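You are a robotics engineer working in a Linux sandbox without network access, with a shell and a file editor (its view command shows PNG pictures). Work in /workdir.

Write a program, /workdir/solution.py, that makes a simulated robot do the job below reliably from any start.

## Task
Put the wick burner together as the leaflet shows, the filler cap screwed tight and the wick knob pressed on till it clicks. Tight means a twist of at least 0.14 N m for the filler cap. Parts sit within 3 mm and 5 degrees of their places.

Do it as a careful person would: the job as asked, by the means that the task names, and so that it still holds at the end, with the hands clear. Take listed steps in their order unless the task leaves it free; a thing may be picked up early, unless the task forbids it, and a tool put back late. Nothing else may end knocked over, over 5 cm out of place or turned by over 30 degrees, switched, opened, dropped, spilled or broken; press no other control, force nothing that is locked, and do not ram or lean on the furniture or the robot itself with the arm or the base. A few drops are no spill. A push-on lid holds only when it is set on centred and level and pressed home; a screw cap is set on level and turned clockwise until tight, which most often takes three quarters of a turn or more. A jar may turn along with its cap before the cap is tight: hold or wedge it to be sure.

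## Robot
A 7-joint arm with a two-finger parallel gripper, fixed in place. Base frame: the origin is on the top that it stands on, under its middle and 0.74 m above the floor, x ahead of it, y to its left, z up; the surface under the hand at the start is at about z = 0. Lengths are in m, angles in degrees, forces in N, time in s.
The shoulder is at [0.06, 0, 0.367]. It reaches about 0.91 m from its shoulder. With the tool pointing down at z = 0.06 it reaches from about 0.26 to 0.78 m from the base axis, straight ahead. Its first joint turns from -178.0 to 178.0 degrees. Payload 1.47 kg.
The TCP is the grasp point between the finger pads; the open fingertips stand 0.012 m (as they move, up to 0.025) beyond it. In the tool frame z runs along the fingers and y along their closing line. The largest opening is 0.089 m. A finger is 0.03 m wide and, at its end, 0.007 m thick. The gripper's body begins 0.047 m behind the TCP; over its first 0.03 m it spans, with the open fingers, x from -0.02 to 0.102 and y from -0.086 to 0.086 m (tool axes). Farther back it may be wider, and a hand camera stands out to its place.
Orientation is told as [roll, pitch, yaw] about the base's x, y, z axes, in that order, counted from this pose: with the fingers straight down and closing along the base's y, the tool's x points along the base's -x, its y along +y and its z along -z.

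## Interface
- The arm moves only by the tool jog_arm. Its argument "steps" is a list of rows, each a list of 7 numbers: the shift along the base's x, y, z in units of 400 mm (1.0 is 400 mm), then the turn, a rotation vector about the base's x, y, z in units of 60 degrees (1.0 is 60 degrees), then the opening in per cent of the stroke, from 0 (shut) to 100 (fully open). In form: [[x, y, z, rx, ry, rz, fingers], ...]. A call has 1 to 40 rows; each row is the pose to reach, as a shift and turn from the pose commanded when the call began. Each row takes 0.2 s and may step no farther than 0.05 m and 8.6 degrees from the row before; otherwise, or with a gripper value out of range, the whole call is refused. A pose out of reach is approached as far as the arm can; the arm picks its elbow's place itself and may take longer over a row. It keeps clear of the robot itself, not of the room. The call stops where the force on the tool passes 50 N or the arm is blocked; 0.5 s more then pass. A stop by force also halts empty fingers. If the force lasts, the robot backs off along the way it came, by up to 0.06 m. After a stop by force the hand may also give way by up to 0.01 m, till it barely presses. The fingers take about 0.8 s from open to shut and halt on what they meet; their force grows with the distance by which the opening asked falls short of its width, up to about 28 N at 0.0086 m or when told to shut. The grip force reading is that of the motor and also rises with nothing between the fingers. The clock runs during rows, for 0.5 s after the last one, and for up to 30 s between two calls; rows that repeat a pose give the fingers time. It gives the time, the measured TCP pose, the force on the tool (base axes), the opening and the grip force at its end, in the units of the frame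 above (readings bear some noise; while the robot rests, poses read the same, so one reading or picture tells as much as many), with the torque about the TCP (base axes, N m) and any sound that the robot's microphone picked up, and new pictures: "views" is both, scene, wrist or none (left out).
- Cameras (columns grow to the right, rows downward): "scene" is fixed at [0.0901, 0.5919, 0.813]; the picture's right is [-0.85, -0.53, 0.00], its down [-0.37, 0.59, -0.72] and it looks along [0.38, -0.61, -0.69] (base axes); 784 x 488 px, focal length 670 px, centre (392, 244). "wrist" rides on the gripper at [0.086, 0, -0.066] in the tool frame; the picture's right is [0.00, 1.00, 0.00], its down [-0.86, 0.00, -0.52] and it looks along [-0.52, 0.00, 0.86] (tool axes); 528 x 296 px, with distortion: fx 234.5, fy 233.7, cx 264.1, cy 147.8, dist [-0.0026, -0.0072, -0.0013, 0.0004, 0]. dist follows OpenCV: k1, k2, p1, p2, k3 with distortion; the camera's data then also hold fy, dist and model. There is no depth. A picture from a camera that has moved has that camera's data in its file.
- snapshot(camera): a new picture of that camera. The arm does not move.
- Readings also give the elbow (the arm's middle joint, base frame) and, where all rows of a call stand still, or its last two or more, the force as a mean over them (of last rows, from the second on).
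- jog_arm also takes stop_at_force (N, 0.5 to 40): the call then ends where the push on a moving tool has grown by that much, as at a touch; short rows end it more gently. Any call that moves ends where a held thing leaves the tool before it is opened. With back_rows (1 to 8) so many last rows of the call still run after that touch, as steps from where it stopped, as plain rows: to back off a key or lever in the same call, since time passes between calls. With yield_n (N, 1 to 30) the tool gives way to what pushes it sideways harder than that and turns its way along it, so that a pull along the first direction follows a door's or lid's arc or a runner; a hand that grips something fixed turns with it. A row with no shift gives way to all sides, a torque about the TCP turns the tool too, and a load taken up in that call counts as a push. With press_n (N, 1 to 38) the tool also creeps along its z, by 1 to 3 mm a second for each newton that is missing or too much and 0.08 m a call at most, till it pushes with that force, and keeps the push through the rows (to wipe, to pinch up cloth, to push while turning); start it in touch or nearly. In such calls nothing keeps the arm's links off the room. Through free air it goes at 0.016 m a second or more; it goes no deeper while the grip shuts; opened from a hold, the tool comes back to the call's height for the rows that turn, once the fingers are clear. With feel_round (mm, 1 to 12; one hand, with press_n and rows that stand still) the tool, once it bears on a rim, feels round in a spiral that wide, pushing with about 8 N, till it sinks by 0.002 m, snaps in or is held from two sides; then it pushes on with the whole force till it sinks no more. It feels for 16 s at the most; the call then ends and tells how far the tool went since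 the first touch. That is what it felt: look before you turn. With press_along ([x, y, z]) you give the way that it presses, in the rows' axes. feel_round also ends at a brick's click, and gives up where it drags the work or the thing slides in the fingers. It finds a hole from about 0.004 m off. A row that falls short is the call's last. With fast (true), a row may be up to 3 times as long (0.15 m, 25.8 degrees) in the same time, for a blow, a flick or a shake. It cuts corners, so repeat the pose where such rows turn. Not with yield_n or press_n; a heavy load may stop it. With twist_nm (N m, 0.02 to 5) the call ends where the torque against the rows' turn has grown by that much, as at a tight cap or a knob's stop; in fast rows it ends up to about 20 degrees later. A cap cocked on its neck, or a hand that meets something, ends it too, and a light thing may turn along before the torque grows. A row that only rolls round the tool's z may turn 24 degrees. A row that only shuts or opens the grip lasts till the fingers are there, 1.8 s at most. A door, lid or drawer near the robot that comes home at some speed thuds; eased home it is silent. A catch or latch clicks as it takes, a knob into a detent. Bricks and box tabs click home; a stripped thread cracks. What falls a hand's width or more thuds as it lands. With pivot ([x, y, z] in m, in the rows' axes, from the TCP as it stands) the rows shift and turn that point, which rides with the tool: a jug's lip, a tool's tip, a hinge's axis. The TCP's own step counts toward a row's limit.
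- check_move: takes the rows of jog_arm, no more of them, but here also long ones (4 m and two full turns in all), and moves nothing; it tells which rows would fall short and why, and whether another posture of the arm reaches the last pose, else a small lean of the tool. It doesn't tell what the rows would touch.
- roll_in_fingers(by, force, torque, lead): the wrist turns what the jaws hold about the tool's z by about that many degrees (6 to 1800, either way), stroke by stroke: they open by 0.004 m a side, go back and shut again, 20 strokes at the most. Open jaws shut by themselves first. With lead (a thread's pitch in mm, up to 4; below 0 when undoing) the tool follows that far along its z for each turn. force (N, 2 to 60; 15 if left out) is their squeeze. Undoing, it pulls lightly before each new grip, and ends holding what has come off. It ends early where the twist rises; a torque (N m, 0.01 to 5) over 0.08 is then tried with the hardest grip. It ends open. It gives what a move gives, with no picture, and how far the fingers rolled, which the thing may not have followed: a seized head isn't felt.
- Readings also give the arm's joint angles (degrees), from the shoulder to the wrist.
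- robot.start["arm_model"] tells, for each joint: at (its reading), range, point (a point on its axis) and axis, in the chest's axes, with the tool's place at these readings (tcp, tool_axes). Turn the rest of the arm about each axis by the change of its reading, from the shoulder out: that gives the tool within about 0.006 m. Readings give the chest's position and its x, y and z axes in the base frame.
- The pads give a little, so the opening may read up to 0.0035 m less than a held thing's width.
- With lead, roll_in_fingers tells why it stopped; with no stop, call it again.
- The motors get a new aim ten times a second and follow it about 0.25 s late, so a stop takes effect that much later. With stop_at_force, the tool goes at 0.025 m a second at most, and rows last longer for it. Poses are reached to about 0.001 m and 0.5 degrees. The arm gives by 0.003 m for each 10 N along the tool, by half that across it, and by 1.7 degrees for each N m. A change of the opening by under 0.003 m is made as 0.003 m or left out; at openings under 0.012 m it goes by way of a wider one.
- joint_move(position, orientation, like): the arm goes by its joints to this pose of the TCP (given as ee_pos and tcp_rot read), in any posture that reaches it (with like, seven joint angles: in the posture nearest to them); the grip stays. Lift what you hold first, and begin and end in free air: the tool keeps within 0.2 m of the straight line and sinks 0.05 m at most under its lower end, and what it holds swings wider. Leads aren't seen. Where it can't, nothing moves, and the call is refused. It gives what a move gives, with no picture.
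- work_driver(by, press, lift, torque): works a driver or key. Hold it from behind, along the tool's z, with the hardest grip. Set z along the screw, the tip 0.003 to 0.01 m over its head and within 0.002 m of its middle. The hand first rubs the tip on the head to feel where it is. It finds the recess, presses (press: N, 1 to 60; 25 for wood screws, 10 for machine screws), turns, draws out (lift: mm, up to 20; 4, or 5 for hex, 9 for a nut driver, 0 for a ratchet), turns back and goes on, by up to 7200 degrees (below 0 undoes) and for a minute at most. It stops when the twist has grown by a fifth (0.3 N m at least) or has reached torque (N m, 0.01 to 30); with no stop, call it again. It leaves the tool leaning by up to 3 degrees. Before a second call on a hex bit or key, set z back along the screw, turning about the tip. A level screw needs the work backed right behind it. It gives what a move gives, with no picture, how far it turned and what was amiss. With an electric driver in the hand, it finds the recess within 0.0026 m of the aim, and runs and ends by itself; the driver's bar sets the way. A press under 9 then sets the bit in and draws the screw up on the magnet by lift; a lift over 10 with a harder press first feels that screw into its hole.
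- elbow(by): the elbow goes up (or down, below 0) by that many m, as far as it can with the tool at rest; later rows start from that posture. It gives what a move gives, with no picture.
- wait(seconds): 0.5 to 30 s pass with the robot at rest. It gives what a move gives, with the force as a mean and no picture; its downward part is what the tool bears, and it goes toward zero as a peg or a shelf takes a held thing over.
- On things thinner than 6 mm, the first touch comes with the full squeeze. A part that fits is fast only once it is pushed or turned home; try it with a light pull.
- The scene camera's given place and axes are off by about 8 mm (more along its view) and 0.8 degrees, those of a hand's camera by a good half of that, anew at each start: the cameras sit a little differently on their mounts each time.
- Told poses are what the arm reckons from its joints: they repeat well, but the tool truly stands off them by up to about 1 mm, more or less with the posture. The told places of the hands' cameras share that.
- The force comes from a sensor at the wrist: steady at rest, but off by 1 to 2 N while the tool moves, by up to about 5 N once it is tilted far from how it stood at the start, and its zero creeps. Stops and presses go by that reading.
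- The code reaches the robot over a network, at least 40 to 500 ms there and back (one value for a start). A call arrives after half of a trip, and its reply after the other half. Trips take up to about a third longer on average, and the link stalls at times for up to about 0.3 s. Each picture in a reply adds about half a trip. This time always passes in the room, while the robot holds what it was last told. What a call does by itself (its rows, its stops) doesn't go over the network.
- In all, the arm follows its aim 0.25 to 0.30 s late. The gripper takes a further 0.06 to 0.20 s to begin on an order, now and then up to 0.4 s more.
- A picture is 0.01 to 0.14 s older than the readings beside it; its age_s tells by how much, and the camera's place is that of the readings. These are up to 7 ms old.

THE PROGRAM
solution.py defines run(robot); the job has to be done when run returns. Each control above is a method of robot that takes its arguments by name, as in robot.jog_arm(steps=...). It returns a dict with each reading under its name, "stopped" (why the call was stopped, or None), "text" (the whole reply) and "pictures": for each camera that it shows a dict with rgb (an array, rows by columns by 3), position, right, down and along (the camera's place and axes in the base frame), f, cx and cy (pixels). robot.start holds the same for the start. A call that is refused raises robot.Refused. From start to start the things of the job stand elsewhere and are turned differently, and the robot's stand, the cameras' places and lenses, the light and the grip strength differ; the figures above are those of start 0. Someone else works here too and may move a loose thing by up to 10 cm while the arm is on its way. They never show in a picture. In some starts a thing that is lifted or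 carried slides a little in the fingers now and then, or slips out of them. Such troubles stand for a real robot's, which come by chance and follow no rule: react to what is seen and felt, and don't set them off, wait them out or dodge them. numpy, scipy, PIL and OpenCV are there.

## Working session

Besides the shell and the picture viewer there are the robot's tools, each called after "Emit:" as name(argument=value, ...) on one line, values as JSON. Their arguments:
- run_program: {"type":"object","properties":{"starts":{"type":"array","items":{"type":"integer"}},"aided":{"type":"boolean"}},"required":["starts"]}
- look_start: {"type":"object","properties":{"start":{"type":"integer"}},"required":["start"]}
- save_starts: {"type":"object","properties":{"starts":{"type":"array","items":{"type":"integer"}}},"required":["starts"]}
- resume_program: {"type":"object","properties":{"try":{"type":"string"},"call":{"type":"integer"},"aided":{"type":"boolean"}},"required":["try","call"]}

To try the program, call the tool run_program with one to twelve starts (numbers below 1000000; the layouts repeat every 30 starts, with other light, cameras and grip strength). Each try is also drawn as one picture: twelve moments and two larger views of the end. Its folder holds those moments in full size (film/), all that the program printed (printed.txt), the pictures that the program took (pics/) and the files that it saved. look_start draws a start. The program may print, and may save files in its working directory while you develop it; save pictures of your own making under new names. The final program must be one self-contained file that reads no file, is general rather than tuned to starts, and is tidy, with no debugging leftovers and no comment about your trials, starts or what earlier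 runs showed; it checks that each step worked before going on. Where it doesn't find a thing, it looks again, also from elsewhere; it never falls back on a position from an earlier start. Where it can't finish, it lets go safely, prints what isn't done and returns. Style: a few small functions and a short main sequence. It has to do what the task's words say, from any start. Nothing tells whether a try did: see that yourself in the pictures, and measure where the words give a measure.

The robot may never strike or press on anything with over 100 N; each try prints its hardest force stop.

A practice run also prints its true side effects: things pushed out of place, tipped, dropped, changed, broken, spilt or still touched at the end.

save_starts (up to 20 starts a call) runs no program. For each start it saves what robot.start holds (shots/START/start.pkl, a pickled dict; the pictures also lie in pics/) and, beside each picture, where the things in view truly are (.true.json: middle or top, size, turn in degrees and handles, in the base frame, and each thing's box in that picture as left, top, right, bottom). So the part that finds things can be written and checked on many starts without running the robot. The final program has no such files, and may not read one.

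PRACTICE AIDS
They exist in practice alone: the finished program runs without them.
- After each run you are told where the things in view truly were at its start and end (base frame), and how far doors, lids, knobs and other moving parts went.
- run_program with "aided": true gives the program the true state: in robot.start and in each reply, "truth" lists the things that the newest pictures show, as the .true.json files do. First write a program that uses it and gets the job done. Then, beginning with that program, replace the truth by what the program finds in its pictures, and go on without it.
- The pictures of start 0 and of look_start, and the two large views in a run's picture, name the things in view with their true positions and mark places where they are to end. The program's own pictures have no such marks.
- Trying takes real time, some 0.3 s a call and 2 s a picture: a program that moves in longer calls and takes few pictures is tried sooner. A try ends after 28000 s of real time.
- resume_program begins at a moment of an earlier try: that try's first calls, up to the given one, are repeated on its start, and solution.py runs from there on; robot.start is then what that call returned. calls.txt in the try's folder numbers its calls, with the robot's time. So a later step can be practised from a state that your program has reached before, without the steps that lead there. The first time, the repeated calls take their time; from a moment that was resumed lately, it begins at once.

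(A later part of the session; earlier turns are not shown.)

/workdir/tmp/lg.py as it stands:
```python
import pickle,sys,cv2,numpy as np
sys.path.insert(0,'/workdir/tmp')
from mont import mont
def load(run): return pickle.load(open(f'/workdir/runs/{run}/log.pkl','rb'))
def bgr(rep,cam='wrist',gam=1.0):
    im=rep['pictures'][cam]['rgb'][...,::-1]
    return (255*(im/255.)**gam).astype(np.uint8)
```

```bash
cd /workdir && cat dev/p2_vision.py dev/p3_arm.py
```

```text
# ---------------------------------------------------------------- seeing

def sample(image, pixels, mode):
    if not pixels.size:
        return np.zeros(pixels.shape[:2] + image.shape[2:])
    return cv2.remap(image, pixels.astype(np.float32), None, mode, borderMode=cv2.BORDER_REPLICATE)


class Shot:
    """A picture with its camera. mount is the camera's true offset: shift and turn in its own axes."""

    def __init__(self, picture, mount=np.zeros(6), masked=()):
        self.data, self.mount = picture, mount
        self.rgb = cv2.GaussianBlur(picture["rgb"].astype(np.float32), (0, 0), 0.6)
        self.free = np.zeros(self.rgb.shape[:2], np.uint8)
        self.free[3:-3, 3:-3] = 1
        for corners in masked:
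            self.mask(corners)

    def mask(self, corners):
        hull = cv2.convexHull(np.int32(self.project(corners).round()))
        cv2.fillConvexPoly(self.free, hull, 0)
        cv2.polylines(self.free, [hull], True, 0, 5)

    def without(self, solids, pose=np.zeros(6)):
        """A copy in which what the solids cover is masked."""
        shot, around = copy(self), np.arange(0, 360, 15)
        shot.free = self.free.copy()
        for s in solids:
            for sector in around[:, None] + [0, 15] if s.bore else [around]:
                corners = np.vstack([polar(r, sector, z) for r in (s.bore, s.r) for z in (s.z0, s.z1)])
                shot.mask(placed(s.at + corners, pose))
        return shot

    def camera(self, mount=None):
        mount = self.mount if mount is None else mount
        axes = np.array([self.data[k] for k in ("right", "down", "along")]).T
        return self.data["position"] + axes @ mount[:3], axes @ turn(mount[3:])

    def project(self, points, mount=None):
        eye, axes = self.camera(mount)
        seen = (points - eye) @ axes
        x, y = np.moveaxis(np.clip(seen[..., :2] / np.maximum(seen[..., 2:], 1e-3), -1.6, 1.6), -1, 0)
        k1, k2, p1, p2, k3 = self.data.get("dist", np.zeros(5))
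        r2 = x * x + y * y
        gain = 1 + r2 * (k1 + r2 * (k2 + r2 * k3))
        column = self.data["f"] * (x * gain + 2 * p1 * x * y + p2 * (r2 + 2 * x * x))
        row = self.data.get("fy", self.data["f"]) * (y * gain + p1 * (r2 + 2 * y * y) + 2 * p2 * x * y)
        return np.stack([column + self.data["cx"], row + self.data["cy"]], -1)

    def colour(self, pixels):
        return sample(self.rgb, pixels, cv2.INTER_LINEAR)

    def hue(self, pixels):
        colour = np.log(self.colour(pixels) + 8)
        return colour - colour.mean(-1, keepdims=True)

    def shows(self, pixels):
        return sample(self.free, pixels, cv2.INTER_NEAREST) > 0

    def covers(self, points):
        """Whether the points lie in the picture or near it."""
        return (np.abs(self.project(points) / self.free.shape[::-1] - 0.5) < 0.68).all(-1)

    def contrast(self, pixels, normals, tones, width):
        """How much more of its tone the inner side of each edge has, from -1 to 1."""
        step = np.log((self.colour(pixels - width * normals) + 8) / (self.colour(pixels + width * normals) + 8))
        return np.tanh((step * tones).sum(-1) / 0.15)


def hidden(points, eye, solids, margin=-3e-4):
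    """Which points any of the solids, grown by the margin, hides from the eye."""
    r, z0, z1, at, bore = (np.array(values) for values in zip(*solids))
    start, ray = points[:, None] - at, (eye - points)[:, None]
    low, high = np.sort([(z - start[..., 2]) / ray[..., 2] for z in (z0 - margin, z1 + margin)], 0).clip(0, 1)
    nearest = (-(start * ray)[..., :2].sum(-1) / (ray[..., :2] ** 2).sum(-1)).clip(low, high)
    least, *ends = (apart(start, -along[..., None] * ray) for along in (nearest, low, high))
    return ((high > low) & (least < r + margin) & (np.maximum(*ends) > bore - margin)).any(1)


def outline(shape, pose, shot):
    """The edges that a shot shows of a shape: points in the shape's frame, outward normals in the picture, tones."""
    eye = (shot.camera()[0] - pose[:3]) @ turn(pose[3:])
    points, along, outward, tones = (np.concatenate(part) for part in zip(*(edge(eye) for edge in shape.edges)))
    pixels, ahead, beside = (shot.project(placed(points + 1e-4 * d, pose)) for d in (0, along, outward))
    normals = (ahead - pixels)[:, ::-1] * [1, -1]
    normals *= np.sign(((beside - pixels) * normals).sum(1, keepdims=True))
    normals /= np.linalg.norm(normals, axis=1, keepdims=True) + 1e-12
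    clear = ~hidden(points + 0.001 * (eye - points) / np.linalg.norm(eye), eye, shape.solids)
    return points[clear], normals[clear], tones[clear]


def match(shape, pose, shots, shifts=np.zeros((1, 3)), slack=0.0):
    """How well the shape's edges show, up to 1, at each shift from the pose, if they may be off by slack."""
    total, weight = np.zeros((2, len(shifts)))
    for shot in shots:
        if shot.covers(pose[:3] + shifts).any():
            points, normals, tones = outline(shape, pose, shot)
            pixels = shot.project(placed(points, pose) + shifts[:, None])
            shown = shot.shows(pixels) / max(len(points), 1)
            width = 1.2 + slack * shot.data["f"] / np.linalg.norm(shot.camera()[0] - pose[:3])
            total += (shot.contrast(pixels, normals, tones, width) * shown).sum(1)
            weight += shown.sum(1)
    return total / (weight + 0.2)


def search(shape, shots, middle, span, step, yaws, merit=lambda places: 1):
    """Upright poses within span of middle at which the shape shows well, the best first. merit weighs places."""
    def grid(count, pitch):
        ticks = (np.arange(count) - (count - 1) / 2) * pitch
        return np.array([(x, y, 0) for x in ticks for y in ticks])

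    tiles = int(np.ceil(span / min(15 * step, 0.1)))
    count = int(np.ceil(2 * span / step / tiles))
    shifts, found = grid(count, step), []
    for tile in middle[:3] + grid(tiles, count * step):
        weights = merit(tile + shifts)
        for yaw in yaws if np.max(weights) > 0.3 else ():
            scores = weights * match(shape, upright(tile, yaw), shots, shifts, 0.4 * step)
            found.append((scores.max(), upright(tile + shifts[scores.argmax()], yaw)))
    return [pose for _, pose in sorted(found, key=lambda entry: -entry[0])]


def trace(shape, pose, shot, reach):
    """Pairs points of the shape's outline with the nearest fitting edge pixels within reach."""
    points, normals, tones = outline(shape, pose, shot)
    offsets = np.arange(-reach, reach + 0.1, 0.25)
    across = normals[:, None]
    pixels = shot.project(placed(points, pose))[:, None] + offsets[:, None] * across
    slope = np.linalg.norm(shot.colour(pixels - 0.6 * across) - shot.colour(pixels + 0.6 * across), axis=-1)
    peak = (slope[:, 1:-1] >= slope[:, :-2]) & (slope[:, 1:-1] > slope[:, 2:])
    fitting = shot.contrast(pixels, across, tones[:, None], 1.0) > 0.25
    merit = (slope * fitting * shot.shows(pixels) / (1 + (offsets / reach) ** 2))[:, 1:-1] * peak
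    each, best = np.arange(len(points)), merit.argmax(1) + 1
    before, top, after = (slope[each, best + k] for k in (-1, 0, 1))
    nudge = 0.125 * (after - before) / np.maximum(2 * top - before - after, 1e-6)
    good = merit.max(1) > 3
    return points[good], normals[good], (pixels[each, best] + nudge[:, None] * normals)[good]


def refine(shape, pose, shots, freedom, reaches=(4, 2.5, 1.5, 1.5)):
    """Fits the pose to the pictures. Each row of freedom is a way in which it may differ, at its likely size."""
    def changed(x):
        change = x @ freedom
        return np.r_[pose[:3] + change[:3], angles(turn(change[3:]) @ turn(pose[3:]))]

    def misfit(x):
        return np.concatenate([((shot.project(placed(points, changed(x))) - pixels) * normals).sum(1)
                               for shot, (points, normals, pixels) in zip(shots, pairs)] + [0.5 * x])

    x = np.zeros(len(freedom))
    for reach in reaches:
        pairs = [trace(shape, changed(x), shot, reach) for shot in shots]
        x = least_squares(misfit, x, loss="soft_l1", f_scale=0.2 * reach, xtol=1e-4).x
    return changed(x)


LEVEL = np.diag([0.01, 0.01, 0, 0, 0, 5])[[0, 1, 5]]
LOOSE = np.diag([0.01, 0.01, 0.01, 2, 2, 5])


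def spot(shape, shots, near, span, swing=0):
    """The match and the upright pose of a shape whose pose is nearly known."""
    yaws = near[5] + 4 * np.arange(-int(swing / 4), int(swing / 4) + 1)
    pose = refine(shape, search(shape, shots, near, span, 0.002, yaws)[0], shots, LEVEL)
    return match(shape, pose, shots)[0], pose


def find(shape, shots, near, span, merit=lambda places: 1, swing=180):
    """The match and the upright pose of a shape within span of a place and within swing of its turn."""
    yaws = [near[5] + yaw for yaw in range(0, shape.period, shape.swing) if abs(wrap(yaw, shape.period)) <= swing]
    found = [spot(shape, shots, pose, shape.pitch, min(swing, 0.6 * shape.swing))
             for pose in search(shape, shots, near, span, shape.pitch, yaws, merit)[:4]]
    return max([(score * np.max(merit(pose[None, :3])), pose) for score, pose in found],
               key=lambda entry: entry[0], default=(0, near))


# ---------------------------------------------------------------- the arm

STROKE = 0.089
HIGH = 0.30
SHOULDER = np.array([0.06, 0.0, 0.367])
PLINTH = Solid(0.07, 0, 0.3, SHOULDER * [1, 1, 0])
LENS, GAZE = np.array([0.086, 0.0, -0.066]), np.array([-0.423, 0.0, 0.906])
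# Boxes (low corner, high corner) in the tool frame round the camera, its bracket, the palm, its plug and the wrist.
BODY = [([0.066, -0.018, -0.092], [0.107, 0.018, -0.044]), ([0.030, -0.010, -0.135], [0.080, 0.010, -0.070]),
        ([-0.030, -0.058, -0.170], [0.030, 0.058, -0.062]), ([-0.062, -0.020, -0.170], [0.042, 0.020, -0.080]),
        ([-0.055, -0.055, -0.330], [0.055, 0.055, -0.170])]


def attitude(heading, lean=0.0):
    """The tool's axes, as columns."""
    return turn(heading * UP) @ np.diag([1.0, -1.0, -1.0]) @ turn([0, lean, 0])


def heading_of(axes):
    return bearing(axes[:, 1]) + 90


def outward_of(tcp, axes):
    """The bearing of the wrist from the shoulder. With the heading along it, the last joint is in mid range."""
    return bearing(tcp - 0.27 * axes[:, 2] - SHOULDER)


def fingertip(gap):
    """How far the fingers reach beyond the TCP."""
    return np.sqrt(0.055 ** 2 - (gap / 2 - 0.009) ** 2) - 0.030


def finger_boxes(gap):
    """Boxes round both fingers and their links."""
    tip, y = fingertip(gap), gap / 2
    one = [([-0.015, y, tip - 0.018], [0.015, y + 0.007, tip]),
           ([-0.016, y, tip - 0.038], [0.016, y + 0.013, tip - 0.018]),
           ([-0.017, y, tip - 0.052], [0.017, y + 0.028, tip - 0.038]),
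           ([-0.020, y, -0.085], [0.020, y + 0.040, tip - 0.052])]
    return [np.array(box) * [1, way, 1] for box in one for way in (1, -1)]


def box_points(box, pitch):
    """Points on a box's faces."""
    ticks = [np.linspace(a, b, 2 + int(abs(b - a) / pitch)) for a, b in zip(*box)]
    points = np.stack(np.meshgrid(*ticks), -1).reshape(-1, 3)
    return points[(points[:, None] == box).any((1, 2))]


def facing(point, heading, lean, distance):
    """The hand pose from which the camera has a point in clear view above the fingers."""
    axes = attitude(heading, lean)
    return point - axes @ (LENS + distance * GAZE), axes


def in_hand(tcp, axes, pose):
    """A pose in the tool frame."""
    return np.r_[(pose[:3] - tcp) @ axes, angles(axes.T @ turn(pose[3:]))]


def hand_for(hold, pose):
    """The hand pose that puts what it holds at a pose."""
    axes = turn(pose[3:]) @ turn(hold[3:]).T
    return pose[:3] - axes @ hold[:3], axes


class Arm:
    """The robot with its latest readings. hold is the pose in the tool frame of the part that it holds."""

    def __init__(self, robot):
        self.robot, self.reply, self.opening = robot, robot.start, 0.0
        self.mount, self.part, self.hold = np.zeros(6), None, None

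    @property
    def tcp(self):
        return np.array(self.reply["ee_pos"])

    @property
    def axes(self):
        return Rotation.from_euler("xyz", self.reply["tcp_rot"], degrees=True).as_matrix() @ np.diag([-1, 1, -1])

    @property
    def carried(self):
        """The pose of the held part."""
        return np.r_[self.tcp + self.axes @ self.hold[:3], angles(self.axes @ turn(self.hold[3:]))]

    def path(self, stops, pace, sweep=8.0):
        """Poses on straight lines through the stops, turning the way round that the last joint allows."""
        tcp, axes, poses = self.tcp, self.axes, []
        outward, joint = outward_of(tcp, axes), self.reply["joint angles"][6]
        heading = outward - joint + wrap(heading_of(axes) - outward + joint)
        for end, end_axes in stops:
            outward = outward_of(end, end_axes)
            spin = outward + wrap(heading_of(end_axes) - outward) - heading
            spin = wrap(spin) if abs(wrap(spin)) < 5 else spin
            tilt = angles((turn(spin * UP) @ axes).T @ end_axes)
            count = int(max(np.linalg.norm(end - tcp) / pace, (abs(spin) + np.linalg.norm(tilt)) / sweep)) + 1
            poses += [(tcp + s * (end - tcp), turn(s * spin * UP) @ axes @ turn(s * tilt))
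                      for s in np.arange(1, count + 1) / count]
            tcp, axes, heading = end, end_axes, heading + spin
        return poses

    def rows(self, poses):
        opening = 100 * self.opening / STROKE
        return [[*((tcp - self.tcp) / 0.4).tolist(), *(angles(axes @ self.axes.T) / 60).tolist(), opening]
                for tcp, axes in poses]

    def reaches(self, stops):
        return "every row is in reach" in self.robot.check_move(steps=self.rows(self.path(stops, 0.2, 45)))["text"]

    def jog(self, poses, **feel):
        """Tells whether the hand got through the poses. Only a move that feels its way may be stopped."""
        self.reply = self.robot.jog_arm(steps=self.rows(poses), **feel)
        if self.part and self.reply["finger_gap"] < max(self.part.width - 0.006, 0.0012):
            self.part = None
            raise Trouble("it slipped out of the fingers")
        if self.reply["stopped"] and not feel:
            raise Trouble(self.reply["stopped"])
        return not self.reply["stopped"] and "out of reach" not in self.reply["text"]

    def follow(self, stops, pace=0.035, rest=0, **feel):
        poses = self.path(stops, pace)
        poses += poses[-1:] * rest
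        count = 40 if pace < 0.01 else 18
        return all(self.jog(poses[k:k + count], **feel) for k in range(0, len(poses), count))

    def move(self, tcp, axes=None, **options):
        return self.follow([(tcp, self.axes if axes is None else axes)], **options)

    def stay(self, **feel):
        self.jog([(self.tcp, self.axes)] * 3, **feel)

    def route(self, tcp, axes):
        """Stops that lead to a pose over the top of everything."""
        def raised(point, axes):
            return point + max(HIGH - point[2], 0) * (UP - axes[:, 2] * [1, 1, 0]), axes
        return [raised(self.tcp, self.axes), raised(tcp, axes), (tcp, axes)]

    def travel(self, tcp, axes):
        return self.follow(self.route(tcp, axes), rest=1)

    def home(self, outward):
        """Rises and takes up an easy posture, with the elbow on top."""
        rise, _ = self.route(self.tcp, self.axes)[0]
        self.move(rise + max(0.36 - rise[2], 0) * UP)
        tcp, axes = SHOULDER * [1, 1, 0] + polar(0.42, outward, 0.36), attitude(outward)
        orientation = Rotation.from_matrix(axes @ np.diag([-1, 1, -1])).as_euler("xyz", degrees=True)
        try:
            self.reply = self.robot.joint_move(position=tcp.tolist(), orientation=orientation.tolist(),
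                                               like=[float(outward), 0, 0, 115, 0, 65, 0])
        except self.robot.Refused:
            note("home refused") #DBG
            self.move(tcp, axes)

    def set_opening(self, opening):
        self.part, self.opening = None, opening
        self.stay()

    def shot(self, whole=False):
        """A picture from the hand camera, with the fingers masked and, unless whole, what they hold."""
        picture = self.robot.snapshot(camera="wrist")["pictures"]["wrist"]
        fingers = [self.tcp + box_points(box, 1) @ self.axes.T for box in finger_boxes(self.reply["finger_gap"])]
        shot = Shot(picture, self.mount, fingers)
        return shot.without(self.part.shape.solids, self.carried) if self.part and not whole else shot

    def view(self, tcp, axes):
        self.travel(tcp, axes)
        return self.shot()
```

```bash
cd /workdir && cat dev/p4_job.py
```

```text
# ---------------------------------------------------------------- the bench

SEEN = 0.27
HOVER = 0.08
WICKS = list(PARTS)[:6]


def extent(shape):
    return max(apart(s.at, UP) + s.r for s in shape.solids)


class Bench:
    """What is known of the table: the things' shapes and poses, pictures of it and its hue."""

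    def __init__(self):
        self.shapes = {"tank": TANK, "leaflet": LEAFLET, "wick holder": HOLDER}
        self.shapes.update((name, part.shape) for name, part in PARTS.items())
        self.poses, self.shots, self.hue = {}, [], None

    @property
    def tank(self):
        return self.poses["tank"]

    @property
    def outward(self):
        return bearing(self.tank[:3] - SHOULDER)

    def solids(self, but=None):
        return [s._replace(r=s.r + 0.02 * (name == "leaflet"))
                for name, pose in self.poses.items() if name != but for s in solids_at(self.shapes[name], pose)]

    def put(self, name, pose):
        """Notes where a thing is. The wicks that are left go with their holder."""
        self.poses[name] = pose
        for wick, hole in zip(WICKS, HOLES):
            if name == "wick holder" and wick in self.shapes:
                self.poses[wick] = upright(placed(hole, pose))

    def join(self, name, seat):
        """Makes a part one with the tank."""
        solids = solids_at(self.shapes.pop(name), seat)
        self.shapes["tank"] = TANK._replace(solids=self.shapes["tank"].solids + solids)
        del self.poses[name]

    def bare(self, shots, places, radius):
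        """The share of a ring round each place that shows as bare table."""
        bare, shown = 0, 2
        for shot in shots:
            pixels = shot.project(places[:, None] + polar(radius, np.arange(0, 360, 20)))
            bare += (shot.shows(pixels) & (np.linalg.norm(shot.hue(pixels) - self.hue, axis=-1) < 0.08)).sum(1)
            shown += shot.shows(pixels).sum(1)
        return bare / shown

    def seek(self, name, shots, near, span, swing=180):
        """The match and the pose of a thing that stands on the table, in pictures cleared of the other things."""
        others = [s._replace(r=s.r + 0.002, bore=0) for s in self.solids(name) if apart(s.at, near) < span + 0.35]
        shots, shape = [shot.without(others) for shot in shots], self.shapes[name]
        ring = extent(shape) + 0.015
        return find(shape, shots, near, span, lambda places: (2 * self.bare(shots, places, ring)).clip(0, 1) , swing)


# ---------------------------------------------------------------- choosing where the hand goes

def hand_points(gap):
    return np.vstack([box_points(box, 0.006) for box in finger_boxes(gap)] + [box_points(box, 0.01) for box in BODY])


def clearance(points, solids, least=0.02):
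    """The least distance from the points to the solids, taken as reaching down to the table."""
    low, high = points.min(0), points.max(0)
    for s in solids:
        if s.z1 + least > low[2] and apart(s.at, s.at.clip(low, high)) < s.r + least:
            radius = apart(points, s.at)
            beside = np.maximum(radius - s.r, s.bore - radius) if s.bore else radius - s.r
            least = min(least, np.maximum(beside, points[:, 2] - s.z1).min())
    return least


def lean_of(axes):
    return np.degrees(np.arccos(min(1, -axes[2, 2])))


def choose(arm, options, gap, solids, hover=0.0):
    """The number of the hand pose with the least lean and the most room among those that the arm reaches."""
    hand, ranked = hand_points(gap), []
    for number, (tcp, axes) in enumerate(options):
        twist = abs(wrap(heading_of(axes) - outward_of(tcp, axes)))
        if twist < 155 and 0.2 < np.linalg.norm(tcp - 0.27 * axes[:, 2] - SHOULDER) < 0.725:
            points = tcp + hand @ axes.T
            room = clearance(points, solids)
            if room > 0 and points[:, 2].min() > 0:
                ranked.append((2 * lean_of(axes) + 0.03 * twist + 0.05 / (room + 0.001), number))
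    for cost, number in sorted(ranked):
        tcp, axes = options[number]
        if arm.reaches(arm.route(tcp + hover * UP, axes) + [(tcp - 0.003 * UP, axes)]):
            note("chose #%d of %d twist %.0f lean %.0f room %.1f" % (sorted(ranked).index((cost, number)), len(ranked), wrap(heading_of(axes) - outward_of(tcp, axes)), np.degrees(np.arcsin(axes[2, 0])), 1e3 * clearance(tcp + hand @ axes.T, solids))) #DBG
            return number
    raise Trouble("the hand cannot get there")


def grips(part, pose):
    """The hand poses that would grip a part."""
    for around in pose[5] + np.arange(0, 360, part.step):
        for heading in (around - 90, around + 90) if part.wall else (around,):
            for lean in (0, 8, -8, 16, 24, 32, 40, 48, 56, 64):
                axes, slope = attitude(heading, lean), np.sin(np.radians(lean))
                ends = polar(part.wall, around, part.tip) + polar(0.012 * slope, heading, 0.015 * abs(slope))
                yield pose[:3] + ends - fingertip(part.width) * axes[:, 2], axes


# ---------------------------------------------------------------- finding the things

def find_tank(arm, rough):
    """Looks for the tank with the hand camera, first at its rough place and then round about."""
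    for swing in (0, 30, -30, 60, -60, 90, -90):
        near = SHOULDER * [1, 1, 0] + polar(np.clip(apart(rough, SHOULDER), 0.35, 0.6), bearing(rough - SHOULDER) + swing)
        shot = arm.view(*facing(near, bearing(near - SHOULDER), 10, 0.42))
        _, drum = find(DRUM, [shot], upright(near), 0.25)
        _, tank = find(TANK, [shot], drum, 0.01)
        if match(TANK, refine(TANK, tank, [shot], LOOSE), [shot])[0] > 0.45:
            return tank
    raise Trouble("the tank is not to be seen")


def calibrate(arm, tank):
    """Finds how the hand camera sits on its mount from views round the tank. Returns the tank's pose."""
    marks = np.vstack([TUBES + 0.08 * UP, POSTS + 0.06 * UP, POSTS + 0.15 * UP])
    outward, views = bearing(tank[:3] - SHOULDER), []

    def misfit(x):
        points = placed(marks, upright([x[0], x[1], 0], x[2]))
        return np.concatenate([(shot.project(points, x[3:]) - pixels).ravel() for shot, pixels in views]
                              + [x[3:6] / 0.003, x[6:] / 0.2])

    for heading, lean in 3 * [(0, 0), (40, 30), (110, 5), (-35, 35), (-100, -5)]:
        arm.robot.tag = "calibrate" #DBG
        shot = arm.view(*facing(tank[:3] + 0.075 * UP, outward + heading, lean, 0.26))
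        _, seen = find(TANK, [shot], find(DRUM, [shot], tank, 0.12)[1] * [1, 1, 0, 0, 0, 0] + upright(0 * UP, tank[5]), 0.01, swing=30)
        fit = refine(TANK, seen, [shot], LOOSE, (6, 4, 2.5, 1.5, 1.5))
        note("view %.2f" % match(TANK, fit, [shot])[0], fit) #DBG
        if apart(seen, tank) > 0.012:
            tank, views = seen, []
        if match(TANK, fit, [shot])[0] > 0.5:
            views.append((shot, shot.project(placed(marks, fit))))
            x = least_squares(misfit, np.r_[tank[[0, 1, 5]], arm.mount]).x
            tank, arm.mount[:] = upright([x[0], x[1], 0], x[2]), x[3:]
        if len(views) == 5:
            note("calibrated", x, np.abs(misfit(x)[:-6]).max()) #DBG
            turned = [upright(tank, tank[5] + yaw) for yaw in (0, 120, 240)]
            return max(turned, key=lambda pose: match(TANK, pose, [shot for shot, _ in views])[0])
    raise Trouble("the tank is not to be made out")


def scan(arm, bench, swing=0):
    """Takes pictures of the whole table."""
    arm.robot.tag = "scan" #DBG
    views = ((-0.24, -75, 8), (-0.24, 75, 8), (0, 0, 20), (0.25, 0, 32), (0.2, -50, 20))
    bench.shots = [arm.view(*facing(bench.tank[:3] + polar(out, bench.outward), bench.outward + heading + swing, lean, 0.45))
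                   for out, heading, lean in views]


def look_at(arm, bench, name, shun=()):
    """A picture of a thing from above, with nothing in the way and not from a heading to be shunned."""
    point, solids = bench.poses[name][:3], bench.solids(name)
    views = [facing(point, bench.outward + heading, lean, 0.4) for heading in range(0, 360, 30) for lean in (0, 15, 30, 45)
             if all(abs(wrap(bench.outward + heading - other)) > 40 for other in shun)]
    clear = [(tcp, axes) for tcp, axes in views
             if not hidden(point[None] + 0.025 * UP, tcp + axes @ LENS, solids + [PLINTH], 0.02)[0]] or views
    arm.robot.tag = name + " above" #DBG
    return arm.view(*clear[choose(arm, clear, arm.opening, solids)])


def locate(arm, bench, name):
    """Finds a thing where it was last seen or, failing that, anywhere on the table. Checks on its neighbours too."""
    shun, swing = [], 45 if name in bench.poses else 180
    for attempt in range(4):
        if attempt > 1:
            scan(arm, bench, 25 * (-1) ** attempt)
        if attempt > 1 or name not in bench.poses:
            score, pose = bench.seek(name, bench.shots, bench.poses.get(name, bench.tank), 0.55, swing)
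            report(arm, name, pose, "scan %.2f" % score) #DBG
            bench.poses[name] = pose
        shot = look_at(arm, bench, name, shun)
        score, pose = bench.seek(name, [shot], bench.poses[name], 0.12, swing)
        report(arm, name, pose, "above %.2f" % score) #DBG
        if score > SEEN:
            bench.put(name, pose)
            return shot
        shun.append(heading_of(arm.axes))
    raise Trouble(f"the {name} is not to be seen")


def check_others(bench, shot, name):
    """Follows any other thing that the picture shows to have left its place."""
    for other, pose in list(bench.poses.items()):
        if other not in (name, "leaflet", *WICKS) and shot.shows(shot.project(pose[None, None, :3])).all() \
                and match(bench.shapes[other], pose, [shot], slack=0.002)[0] < SEEN / 2:
            score, found = bench.seek(other, [shot], pose, 0.11, 45)
            note("check", other, "%.2f" % score, found - pose) #DBG
            if score > 1.3 * SEEN:
                bench.put(other, found)


def survey(arm):
    """Finds the tank, the leaflet and all the parts."""
    bench, scene = Bench(), Shot(arm.robot.start["pictures"]["scene"])
    _, rough = find(DRUM, [scene], upright(polar(0.35, 0)), 0.72)
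    arm.home(np.clip(bearing(rough[:3] - SHOULDER), -90, 90))
    bench.put("tank", calibrate(arm, find_tank(arm, rough[:3])))
    report(arm, "tank", bench.tank, "calibrated") #DBG
    LOG.append(("mount", arm.mount.copy())) #DBG
    scan(arm, bench)
    rings = [shot.project(bench.tank[:3] + polar(0.16, np.arange(0, 360, 3))[None]) for shot in bench.shots]
    bench.hue = np.median(np.vstack([shot.hue(ring)[shot.shows(ring)] for shot, ring in zip(bench.shots, rings)]), 0)
    score, leaflet = spot(LEAFLET, bench.shots, find(LEAFLET, [scene], rough, 0.5)[1], 0.04, 4)
    report(arm, "leaflet", leaflet, "%.2f" % score) #DBG
    if score > SEEN:
        bench.put("leaflet", leaflet)
    for name in ("wind shield", "wick holder", "pan support", "wide sleeve", "narrow sleeve", "flame spreader",
                 "filler cap", "wick knob"):
        locate(arm, bench, name)
    return bench
```

```bash
cd /workdir && cat dev/p5_steps.py dev/devlog.py dev/main.py; cat tmp/cal.py; cat tmp/k1.py
```

```text
# ---------------------------------------------------------------- the steps

def pick(arm, bench, name):
    """Grips a part and lifts it."""
    part, thing = PARTS[name], "wick holder" if name in WICKS else name
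    check_others(bench, locate(arm, bench, thing), thing)
    options = list(grips(part, bench.poses[name]))
    tcp, axes = options[choose(arm, options, part.width + 0.01, bench.solids(name), HOVER)]
    hold = in_hand(tcp, axes, bench.poses[name])
    arm.opening = part.width + 0.01
    arm.robot.tag = name + " look" #DBG
    score, pose = spot(part.shape, [arm.view(tcp + HOVER * UP, axes)], bench.poses[name], 0.008)
    report(arm, name, pose, "look %.2f" % score) #DBG
    if score < SEEN:
        raise Trouble("it is not where it was")
    bench.put(name, pose)
    tcp, axes = hand_for(hold, pose)
    arm.move(tcp + 0.035 * UP, axes)
    if not arm.move(tcp, axes, pace=0.004, rest=1, stop_at_force=4):
        raise Trouble("the fingers met something")
    arm.hold = in_hand(arm.tcp, arm.axes, pose)
    arm.hold[1] = hold[1]
    arm.set_opening(0)
    note("gap", arm.reply["finger_gap"], arm.reply["force"]) #DBG
    if abs(arm.reply["finger_gap"] - part.width) > 0.004:
        arm.set_opening(part.width + 0.01)
        raise Trouble("the grip missed")
    arm.part = part
    arm.move(tcp + 0.03 * UP, axes, pace=0.008)
    arm.move(tcp + HOVER * UP, axes)
    check_hold(arm, name, "lifted") #DBG


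def check_hold(arm, name, what):
    arm.robot.tag = name + " " + what #DBG
    shot = arm.shot(whole=True)
    report(arm, name, arm.carried, what + " by grip", hold=arm.hold.copy()) #DBG
    if name == "pan support":
        pose = refine(arm.part.shape, arm.carried, [shot], LOOSE, (12, 8, 6, 4, 2.5, 1.5, 1.5))
        arm.hold = in_hand(arm.tcp, arm.axes, pose)
        report(arm, name, arm.carried, what + " by sight") #DBG
    return shot.without(arm.part.shape.solids, arm.carried)


def approach(arm, bench, name, places, rise):
    """Carries the held part to above the best of some poses. Returns its number."""
    options = [hand_for(arm.hold, pose) for pose in places]
    number = choose(arm, options, arm.part.width + 0.006, bench.solids(name), rise + HOVER)
    tcp, axes = options[number]
    if not arm.travel(tcp + (rise + HOVER) * UP, axes):
        raise Trouble("the hand did not get there")
    return number


def lower(arm, pose, rise):
    """Lowers the held part towards a pose until it bears. Returns how far above the pose it is then."""
    tcp, axes = hand_for(arm.hold, pose)
    if arm.move(tcp + (rise + 0.003) * UP, axes, pace=0.004, rest=1, stop_at_force=4):
        arm.move(tcp - 0.008 * UP, axes, pace=0.001, stop_at_force=4)
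    note("foot above seat %.1f" % (1e3 * (arm.carried[2] - pose[2])), arm.reply["force"]) #DBG
    return arm.carried[2] - pose[2]


def release(arm):
    arm.set_opening(arm.part.width + 0.006)
    arm.move(arm.tcp + 0.03 * UP, pace=0.008)


def set_aside(arm, bench, name):
    """Stands the held part on a free piece of the table where an upright hand can take it; a wick in its hole."""
    was, radius, solids = bench.poses[name], extent(arm.part.shape), bench.solids(name)
    places = [was]
    if name not in WICKS:
        places = SHOULDER * [1, 1, 0] + polar(*np.meshgrid(np.arange(0.28, 0.67, 0.02), np.arange(-120, 120, 2))).reshape(-1, 3)
        shots = [shot.without(solids) for shot in bench.shots]
        places = places[np.minimum(bench.bare(shots, places, radius + 0.02), bench.bare(shots, places, radius / 2)) > 0.75]
        rooms = np.array([clearance(place[None], solids, radius + 0.06) - radius for place in places])
        order = [k for k in np.argsort(apart(places, was) - 4 * rooms) if rooms[k] > 0.015]
        places = [upright(places[k], was[5] + yaw) for k in order[:40:2] for yaw in range(0, 360, 30)]
    pose = places[approach(arm, bench, name, places, 0)]
    note("aside at", pose) #DBG
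    check_hold(arm, name, "aside")
    if lower(arm, pose, 0.02) > 0.005:
        raise Trouble("it met something on the way down")
    bench.put(name, pose)
    release(arm)
    arm.move(arm.tcp + 0.05 * UP)


def place(arm, bench, name):
    """Sets the held part on its seat and lets go. Returns the seat in the tank's frame."""
    part, rise = arm.part, arm.part.entry - arm.part.seat[2]

    def on_tank(seat):
        return upright(placed(seat[:3], bench.tank), bench.tank[5] + seat[5])

    locate(arm, bench, "tank")
    seats = [upright(part.seat, yaw) for yaw in range(0, 360, part.step)]
    seat = seats[approach(arm, bench, name, [on_tank(seat) for seat in seats], rise)]
    score, tank = spot(bench.shapes["tank"], [check_hold(arm, name, "hover")], bench.tank, 0.004)
    report(arm, "tank", tank, "hover %.2f" % score) #DBG
    if score < SEEN:
        raise Trouble("the tank is not where it was")
    bench.put("tank", tank)
    tcp, axes = hand_for(arm.hold, on_tank(seat))
    arm.move(tcp + (rise + 0.015) * UP, axes, pace=0.015, rest=1)
    score, tank = spot(bench.shapes["tank"], [check_hold(arm, name, "close")], bench.tank, 0.004) #DBG
    report(arm, "tank", tank, "close %.2f" % score) #DBG
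    if 0.004 < lower(arm, on_tank(seat), rise) < rise + 0.003:
        arm.stay(press_n=8, press_along=[0, 0, -1], feel_round=4)
        note("after feeling %.1f" % (1e3 * (arm.carried[2] - seat[2]))) #DBG
    check_hold(arm, name, "seated") #DBG
    if arm.carried[2] > seat[2] + 0.004:
        raise Trouble("it does not go down to its seat")
    bench.put(name, on_tank(seat))
    release(arm)
    return seat


def stroke(arm, start, end):
    """Turns the gripped cap clockwise from one heading to another. Tells whether it is tight."""
    rest = arm.reply["ft_torque"][2]
    if arm.move(arm.tcp, attitude(end), twist_nm=0.15, press_n=4):
        return False
    heading = end + wrap(heading_of(arm.axes) - (start + end) / 2) + (start - end) / 2
    for heading in np.arange(heading - 2, end - 3, -2):
        arm.jog([(arm.tcp, turn(-2 * UP) @ arm.axes)] * 3)
        note("twist %.0f %.3f" % (heading, arm.reply["ft_torque"][2] - rest)) #DBG
        if arm.reply["ft_torque"][2] - rest > 0.2:
            return True
    return False


def screw_tight(arm, bench):
    """Turns the cap in strokes through the widest sector that the posts leave the hand."""
    tcp = placed(NECK, bench.tank) + (0.063 + fingertip(0.03)) * UP
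    hand, solids = hand_points(0.037), bench.solids("filler cap")
    free = [heading for heading in bench.outward + np.arange(-150, 151, 5)
            if clearance(tcp + hand @ attitude(heading).T, solids) > 0.003]
    end, *_, start = max(np.split(free, np.flatnonzero(np.diff(free) > 6) + 1), key=len)
    note("sector", start - bench.outward, end - bench.outward) #DBG
    arm.opening = 0.037
    arm.travel(tcp + 0.008 * UP, attitude(start))
    for turned in np.arange(0, 2000, start - end):
        if not arm.move(tcp, attitude(start), pace=0.004, rest=1, stop_at_force=4):
            raise Trouble("the fingers met something")
        arm.set_opening(0)
        if abs(arm.reply["finger_gap"] - 0.03) > 0.004:
            raise Trouble("the cap is not on the neck")
        tight = stroke(arm, start, end)
        arm.set_opening(0.037)
        arm.move(tcp + 0.008 * UP)
        if tight:
            note("tight after", turned) #DBG
            return
        arm.move(tcp + 0.008 * UP, attitude(start))
    raise Trouble("it does not get tight")


def press_home(arm, bench):
    """Presses on the knob with the shut fingertips, ever harder, until it clicks."""
    top = placed(SPINDLE, bench.tank) + (0.08 + fingertip(0)) * UP
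    arm.set_opening(0)
    axes = attitude(heading_of(arm.axes))
    arm.move(top + 0.005 * UP, axes, pace=0.008, rest=1)
    rest = arm.reply["force"][2]
    arm.move(top - 0.005 * UP, axes, pace=0.001, stop_at_force=3)
    note("knob top %.1f" % (1e3 * (arm.tcp[2] - top[2]))) #DBG
    for _ in range(20):
        if "snap" in arm.reply["text"] or arm.reply["force"][2] - rest > 47:
            break
        arm.jog([(arm.tcp - 0.0012 * UP, arm.axes)] * 2)
    clicked = "snap" in arm.reply["text"]
    note("pressed", clicked, arm.reply["force"], 1e3 * (arm.tcp[2] - top[2])) #DBG
    arm.move(top + 0.02 * UP, axes, pace=0.004)
    if not clicked:
        raise Trouble("it does not click")


def inspect(arm, bench, name, seat):
    """Checks from above that a part sits in its place."""
    pose = upright(placed(seat[:3], bench.tank), bench.tank[5] + seat[5])
    arm.robot.tag = name + " done" #DBG
    arm.move(arm.tcp + 0.06 * UP, rest=1)
    score, seen = spot(bench.shapes[name], [arm.shot()], pose, 0.004)
    report(arm, name, seen, "done %.2f off %.1f" % (score, 1e3 * apart(seen, pose))) #DBG


def fit(arm, bench, name):
    """Puts one part on the tank, trying again after any trouble."""
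    for _ in range(5):
        try:
            if not arm.part:
                arm.home(bench.outward)
                pick(arm, bench, name)
            if lean_of(arm.axes) > 10 and name not in WICKS:
                set_aside(arm, bench, name)
                continue
            seat = place(arm, bench, name)
            if name == "filler cap":
                screw_tight(arm, bench)
                seat[2] -= 0.006
            if name == "wick knob":
                press_home(arm, bench)
            inspect(arm, bench, name, seat)
            return bench.join(name, seat)
        except Trouble as trouble:
            print(f"{name}: {trouble}")
            note("TROUBLE", name, trouble) #DBG
            arm.robot.tag = name + " trouble"; arm.shot(); report(arm, name, bench.poses[name], "trouble") #DBG
            arm.move(arm.tcp + 0.06 * UP, pace=0.008)
    raise Trouble(f"the {name} could not be fitted")


import pickle,time
LOG=[]; TXT=[]; SPY=[]; T0=time.process_time()
def note(*a): TXT.append(('#%d t%.0f '%(SPY[0].n,SPY[0].last['time_s']) if SPY else '')+' '.join(str(x) for x in a))
def things(rep):
    D={}
    for t in rep.get('truth') or []: D.setdefault(t['name'],[]).append(t)
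    return D
class Spy:
    def __init__(s,robot): s._r=robot; s.start=robot.start; s.Refused=robot.Refused; s.last=s.seen=robot.start; s.tag=''; s.n=0; s.verbose=False; SPY[:]=[s]; LOG[:]=[('start',robot.start)]; TXT[:]=[]; s.known=things(robot.start); s.calls=[]
    def __getattr__(s,name):
        f=getattr(s._r,name)
        def g(**kw):
            s.n+=1; rep=f(**kw)
            if name=='snapshot':
                s.seen=rep; s.known.update(things(rep))
                LOG.append((s.tag,dict(s.last,pictures=rep['pictures'],truth=rep.get('truth'),call=s.n)))
            elif name!='check_move':
                s.last=rep
                extra=[l for l in rep['text'].split('\n') if l.split(':')[0] not in ('time_s','ee_pos','tcp_rot','force','ft_torque','finger_gap','grip_force','joint angles','elbow','chest position','chest axes','mean force',"joints allow a turn about the tool's z of")]
                line='#%d %s t=%.0f %s %s F %s T %s gap %s %s J %s %s %s'%(s.n,name[:4],rep['time_s'],rep['ee_pos'],rep['tcp_rot'],rep['force'],rep['ft_torque'],rep['finger_gap'],rep['grip_force'],rep['joint angles'],{k:v for k,v in kw.items() if k!='steps'} or '',extra or '')
                s.calls.append(line)
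                if extra: note('   !',extra)
            return rep
        return g
def dump():
    note('cpu %.0f'%(time.process_time()-T0))
    pickle.dump(LOG,open('log.pkl','wb')); open('notes.txt','w').write('\n'.join(TXT)+'\n'); open('moves.txt','w').write('\n'.join(SPY[0].calls)+'\n')

np.set_printoptions(suppress=True,linewidth=200,precision=4)
TRUE={'tank':'stove tank','narrow sleeve':'narrow burner sleeve','wide sleeve':'wide burner sleeve',**{f'wick {k}':'stove wick' for k in range(1,7)}}
def report(arm,name,pose,what,**more):
    ts=arm.robot.known.get(TRUE.get(name,name))
    LOG[-1][1].setdefault('est',[]).append((name,what,np.array(pose),more)) if isinstance(LOG[-1][1],dict) else 0
    if not ts: return note(name,what,pose)
    t=min(ts,key=lambda t:np.linalg.norm(np.array(t['centre'])-pose[:3]))
    note(name,what,pose[:3].round(3),'true-est',((np.r_[t['centre'][:2],t['foot_top_z'][0]]-pose[:3])*1e3).round(1),'tilt',t['tilt'],'yaw',t['yaw'],pose[3:].round(1),'' if TRUE.get(name,name) in things(arm.robot.seen) else '(old)')
def run(robot):
    robot = Spy(robot) #DBG
    arm, left = Arm(robot), list(PARTS)
    try:
        bench = survey(arm)
        while left:
            note("=====", left[0]) #DBG
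            fit(arm, bench, left[0])
            left.pop(0)
        arm.home(bench.outward)
    except (Trouble, robot.Refused) as trouble:
        print(f"Not done: {', '.join(left)} ({trouble})")
    finally: #DBG
        dump() #DBG
import sys; sys.path.insert(0,'/workdir/tmp')
from lg import *
for f in ('p0_head','p1_shapes','p1b_parts','p2_vision','p3_arm'): exec(open(f'/workdir/dev/{f}.py').read())
def axes_of(r): return Rotation.from_euler("xyz", r["tcp_rot"], degrees=True).as_matrix() @ np.diag([-1, 1, -1])
def mkshot(r,mount): return Shot(r['pictures']['wrist'],mount,[np.array(r['ee_pos'])+box_points(b,1)@axes_of(r).T for b in finger_boxes(r['finger_gap'])])
def tr(r,n): return [x for x in r['truth'] if x['name']==n]
def show(shape,pose,shot,sc=3,half=None,gam=0.7,tr=True):
    im=cv2.resize((255*(shot.data['rgb'][...,::-1]/255.)**gam).astype(np.uint8),None,fx=sc,fy=sc,interpolation=cv2.INTER_CUBIC)
    pts,n,t=outline(shape,pose,shot); u=shot.project(placed(pts,pose))
    im[cv2.resize(shot.free,None,fx=sc,fy=sc,interpolation=cv2.INTER_NEAREST)==0,0]=160
    for q in (u+0.5)*sc-0.5: cv2.circle(im,(int(round(q[0])),int(round(q[1]))),1,(0,0,255),-1)
    if tr:
        for q in (trace(shape,pose,shot,1.5)[2]+0.5)*sc-0.5: cv2.circle(im,(int(round(q[0])),int(round(q[1]))),1,(0,255,0),-1)
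    if half:
        c=np.clip(((u.min(0)+u.max(0))/2).astype(int),half,np.array(shot.free.shape[::-1])-half); im=im[max(0,(c[1]-half)*sc):(c[1]+half)*sc,max(0,(c[0]-half)*sc):(c[0]+half)*sc]
    return im
FLAT=[[.01,0,0,0,0,0],[0,.01,0,0,0,0],[0,0,0,0,0,5]]
FREE=np.diag([.01,.01,.01,2,2,5])
np.set_printoptions(suppress=True,linewidth=200,precision=4)
if __name__=='__main__':
  import time
  for run in ('008_start0','008_start17'):
    L=load(run); rs=[r for t,r in L if t in('tank','first')]
    mount=np.zeros(6); shots=[mkshot(r,mount) for r in rs]; P=[]
    for r,s in zip(rs,shots):
        t=tr(r,'stove tank')[0]; t0=time.time()
        sc,p=search(TANK,[s],np.r_[t['centre'][:2],0],0.03,0.002,[t['yaw']-90])[0]
        p=refine(TANK,p,[s],FREE); P.append(p)
        print(t['centre'],t['yaw']-90,round(sc,2),p,match(TANK,p,[s]),round(time.time()-t0,2))
    pts=np.vstack([TUBES+0.08*UP,POSTS+0.06*UP,POSTS+0.15*UP])
    for use in ([0,1,2,3,4],[1,2,3,4]):
        f=lambda x:np.concatenate([(shots[i].project(placed(pts,upright([x[0],x[1],0],x[2])),x[3:])-shots[i].project(placed(pts,P[i]),np.zeros(6))).ravel() for i in use])
        o=least_squares(f,np.r_[P[-1][[0,1,5]],np.zeros(6)]); print(o.x,np.abs(o.fun).max())
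        mount[:]=o.x[3:]; p=refine(TANK,upright([*o.x[:2],0],o.x[2]),[shots[i] for i in use],FLAT,(1.5,1.5),True); print('   ',p,mount,[match(TANK,p,[s])[0].round(2) for s in shots])
__name__='x'; exec(open('/workdir/tmp/cal.py').read())
import re
def posture(tcp, axes):
    out = polar(1, outward_of(tcp, axes))
    across = np.cross(axes[:, 2], np.cross(out, UP))
    wrist = tcp - 0.269 * axes[:, 2] - 0.076 * across / np.linalg.norm(across) - SHOULDER
    span = np.linalg.norm(wrist)
    upper = np.arccos(wrist[2] / span) - np.arccos(np.clip((span ** 2 - 0.0347) / (0.5954 * span), -1, 1))
    fore = wrist - 0.2977 * (np.sin(upper) * out + np.cos(upper) * UP)
    fore = turn(12.75 * np.cross(UP, out)) @ fore / np.linalg.norm(fore)
    return span, np.degrees(upper) - 10.2, np.degrees(np.arccos(fore @ axes[:, 2]))
n=0
for l in open('/workdir/runs/019_start31/moves.txt'):
    v=[eval(x) for x in re.findall(r'\[[-0-9., ]+\]',l)]
    r={'ee_pos':v[0],'tcp_rot':v[1]}; J=v[4]; n+=1
    if n%9==0 or J[3]>172 and n%2: print(np.round(posture(np.array(v[0]),axes_of(r)),3),J)
```

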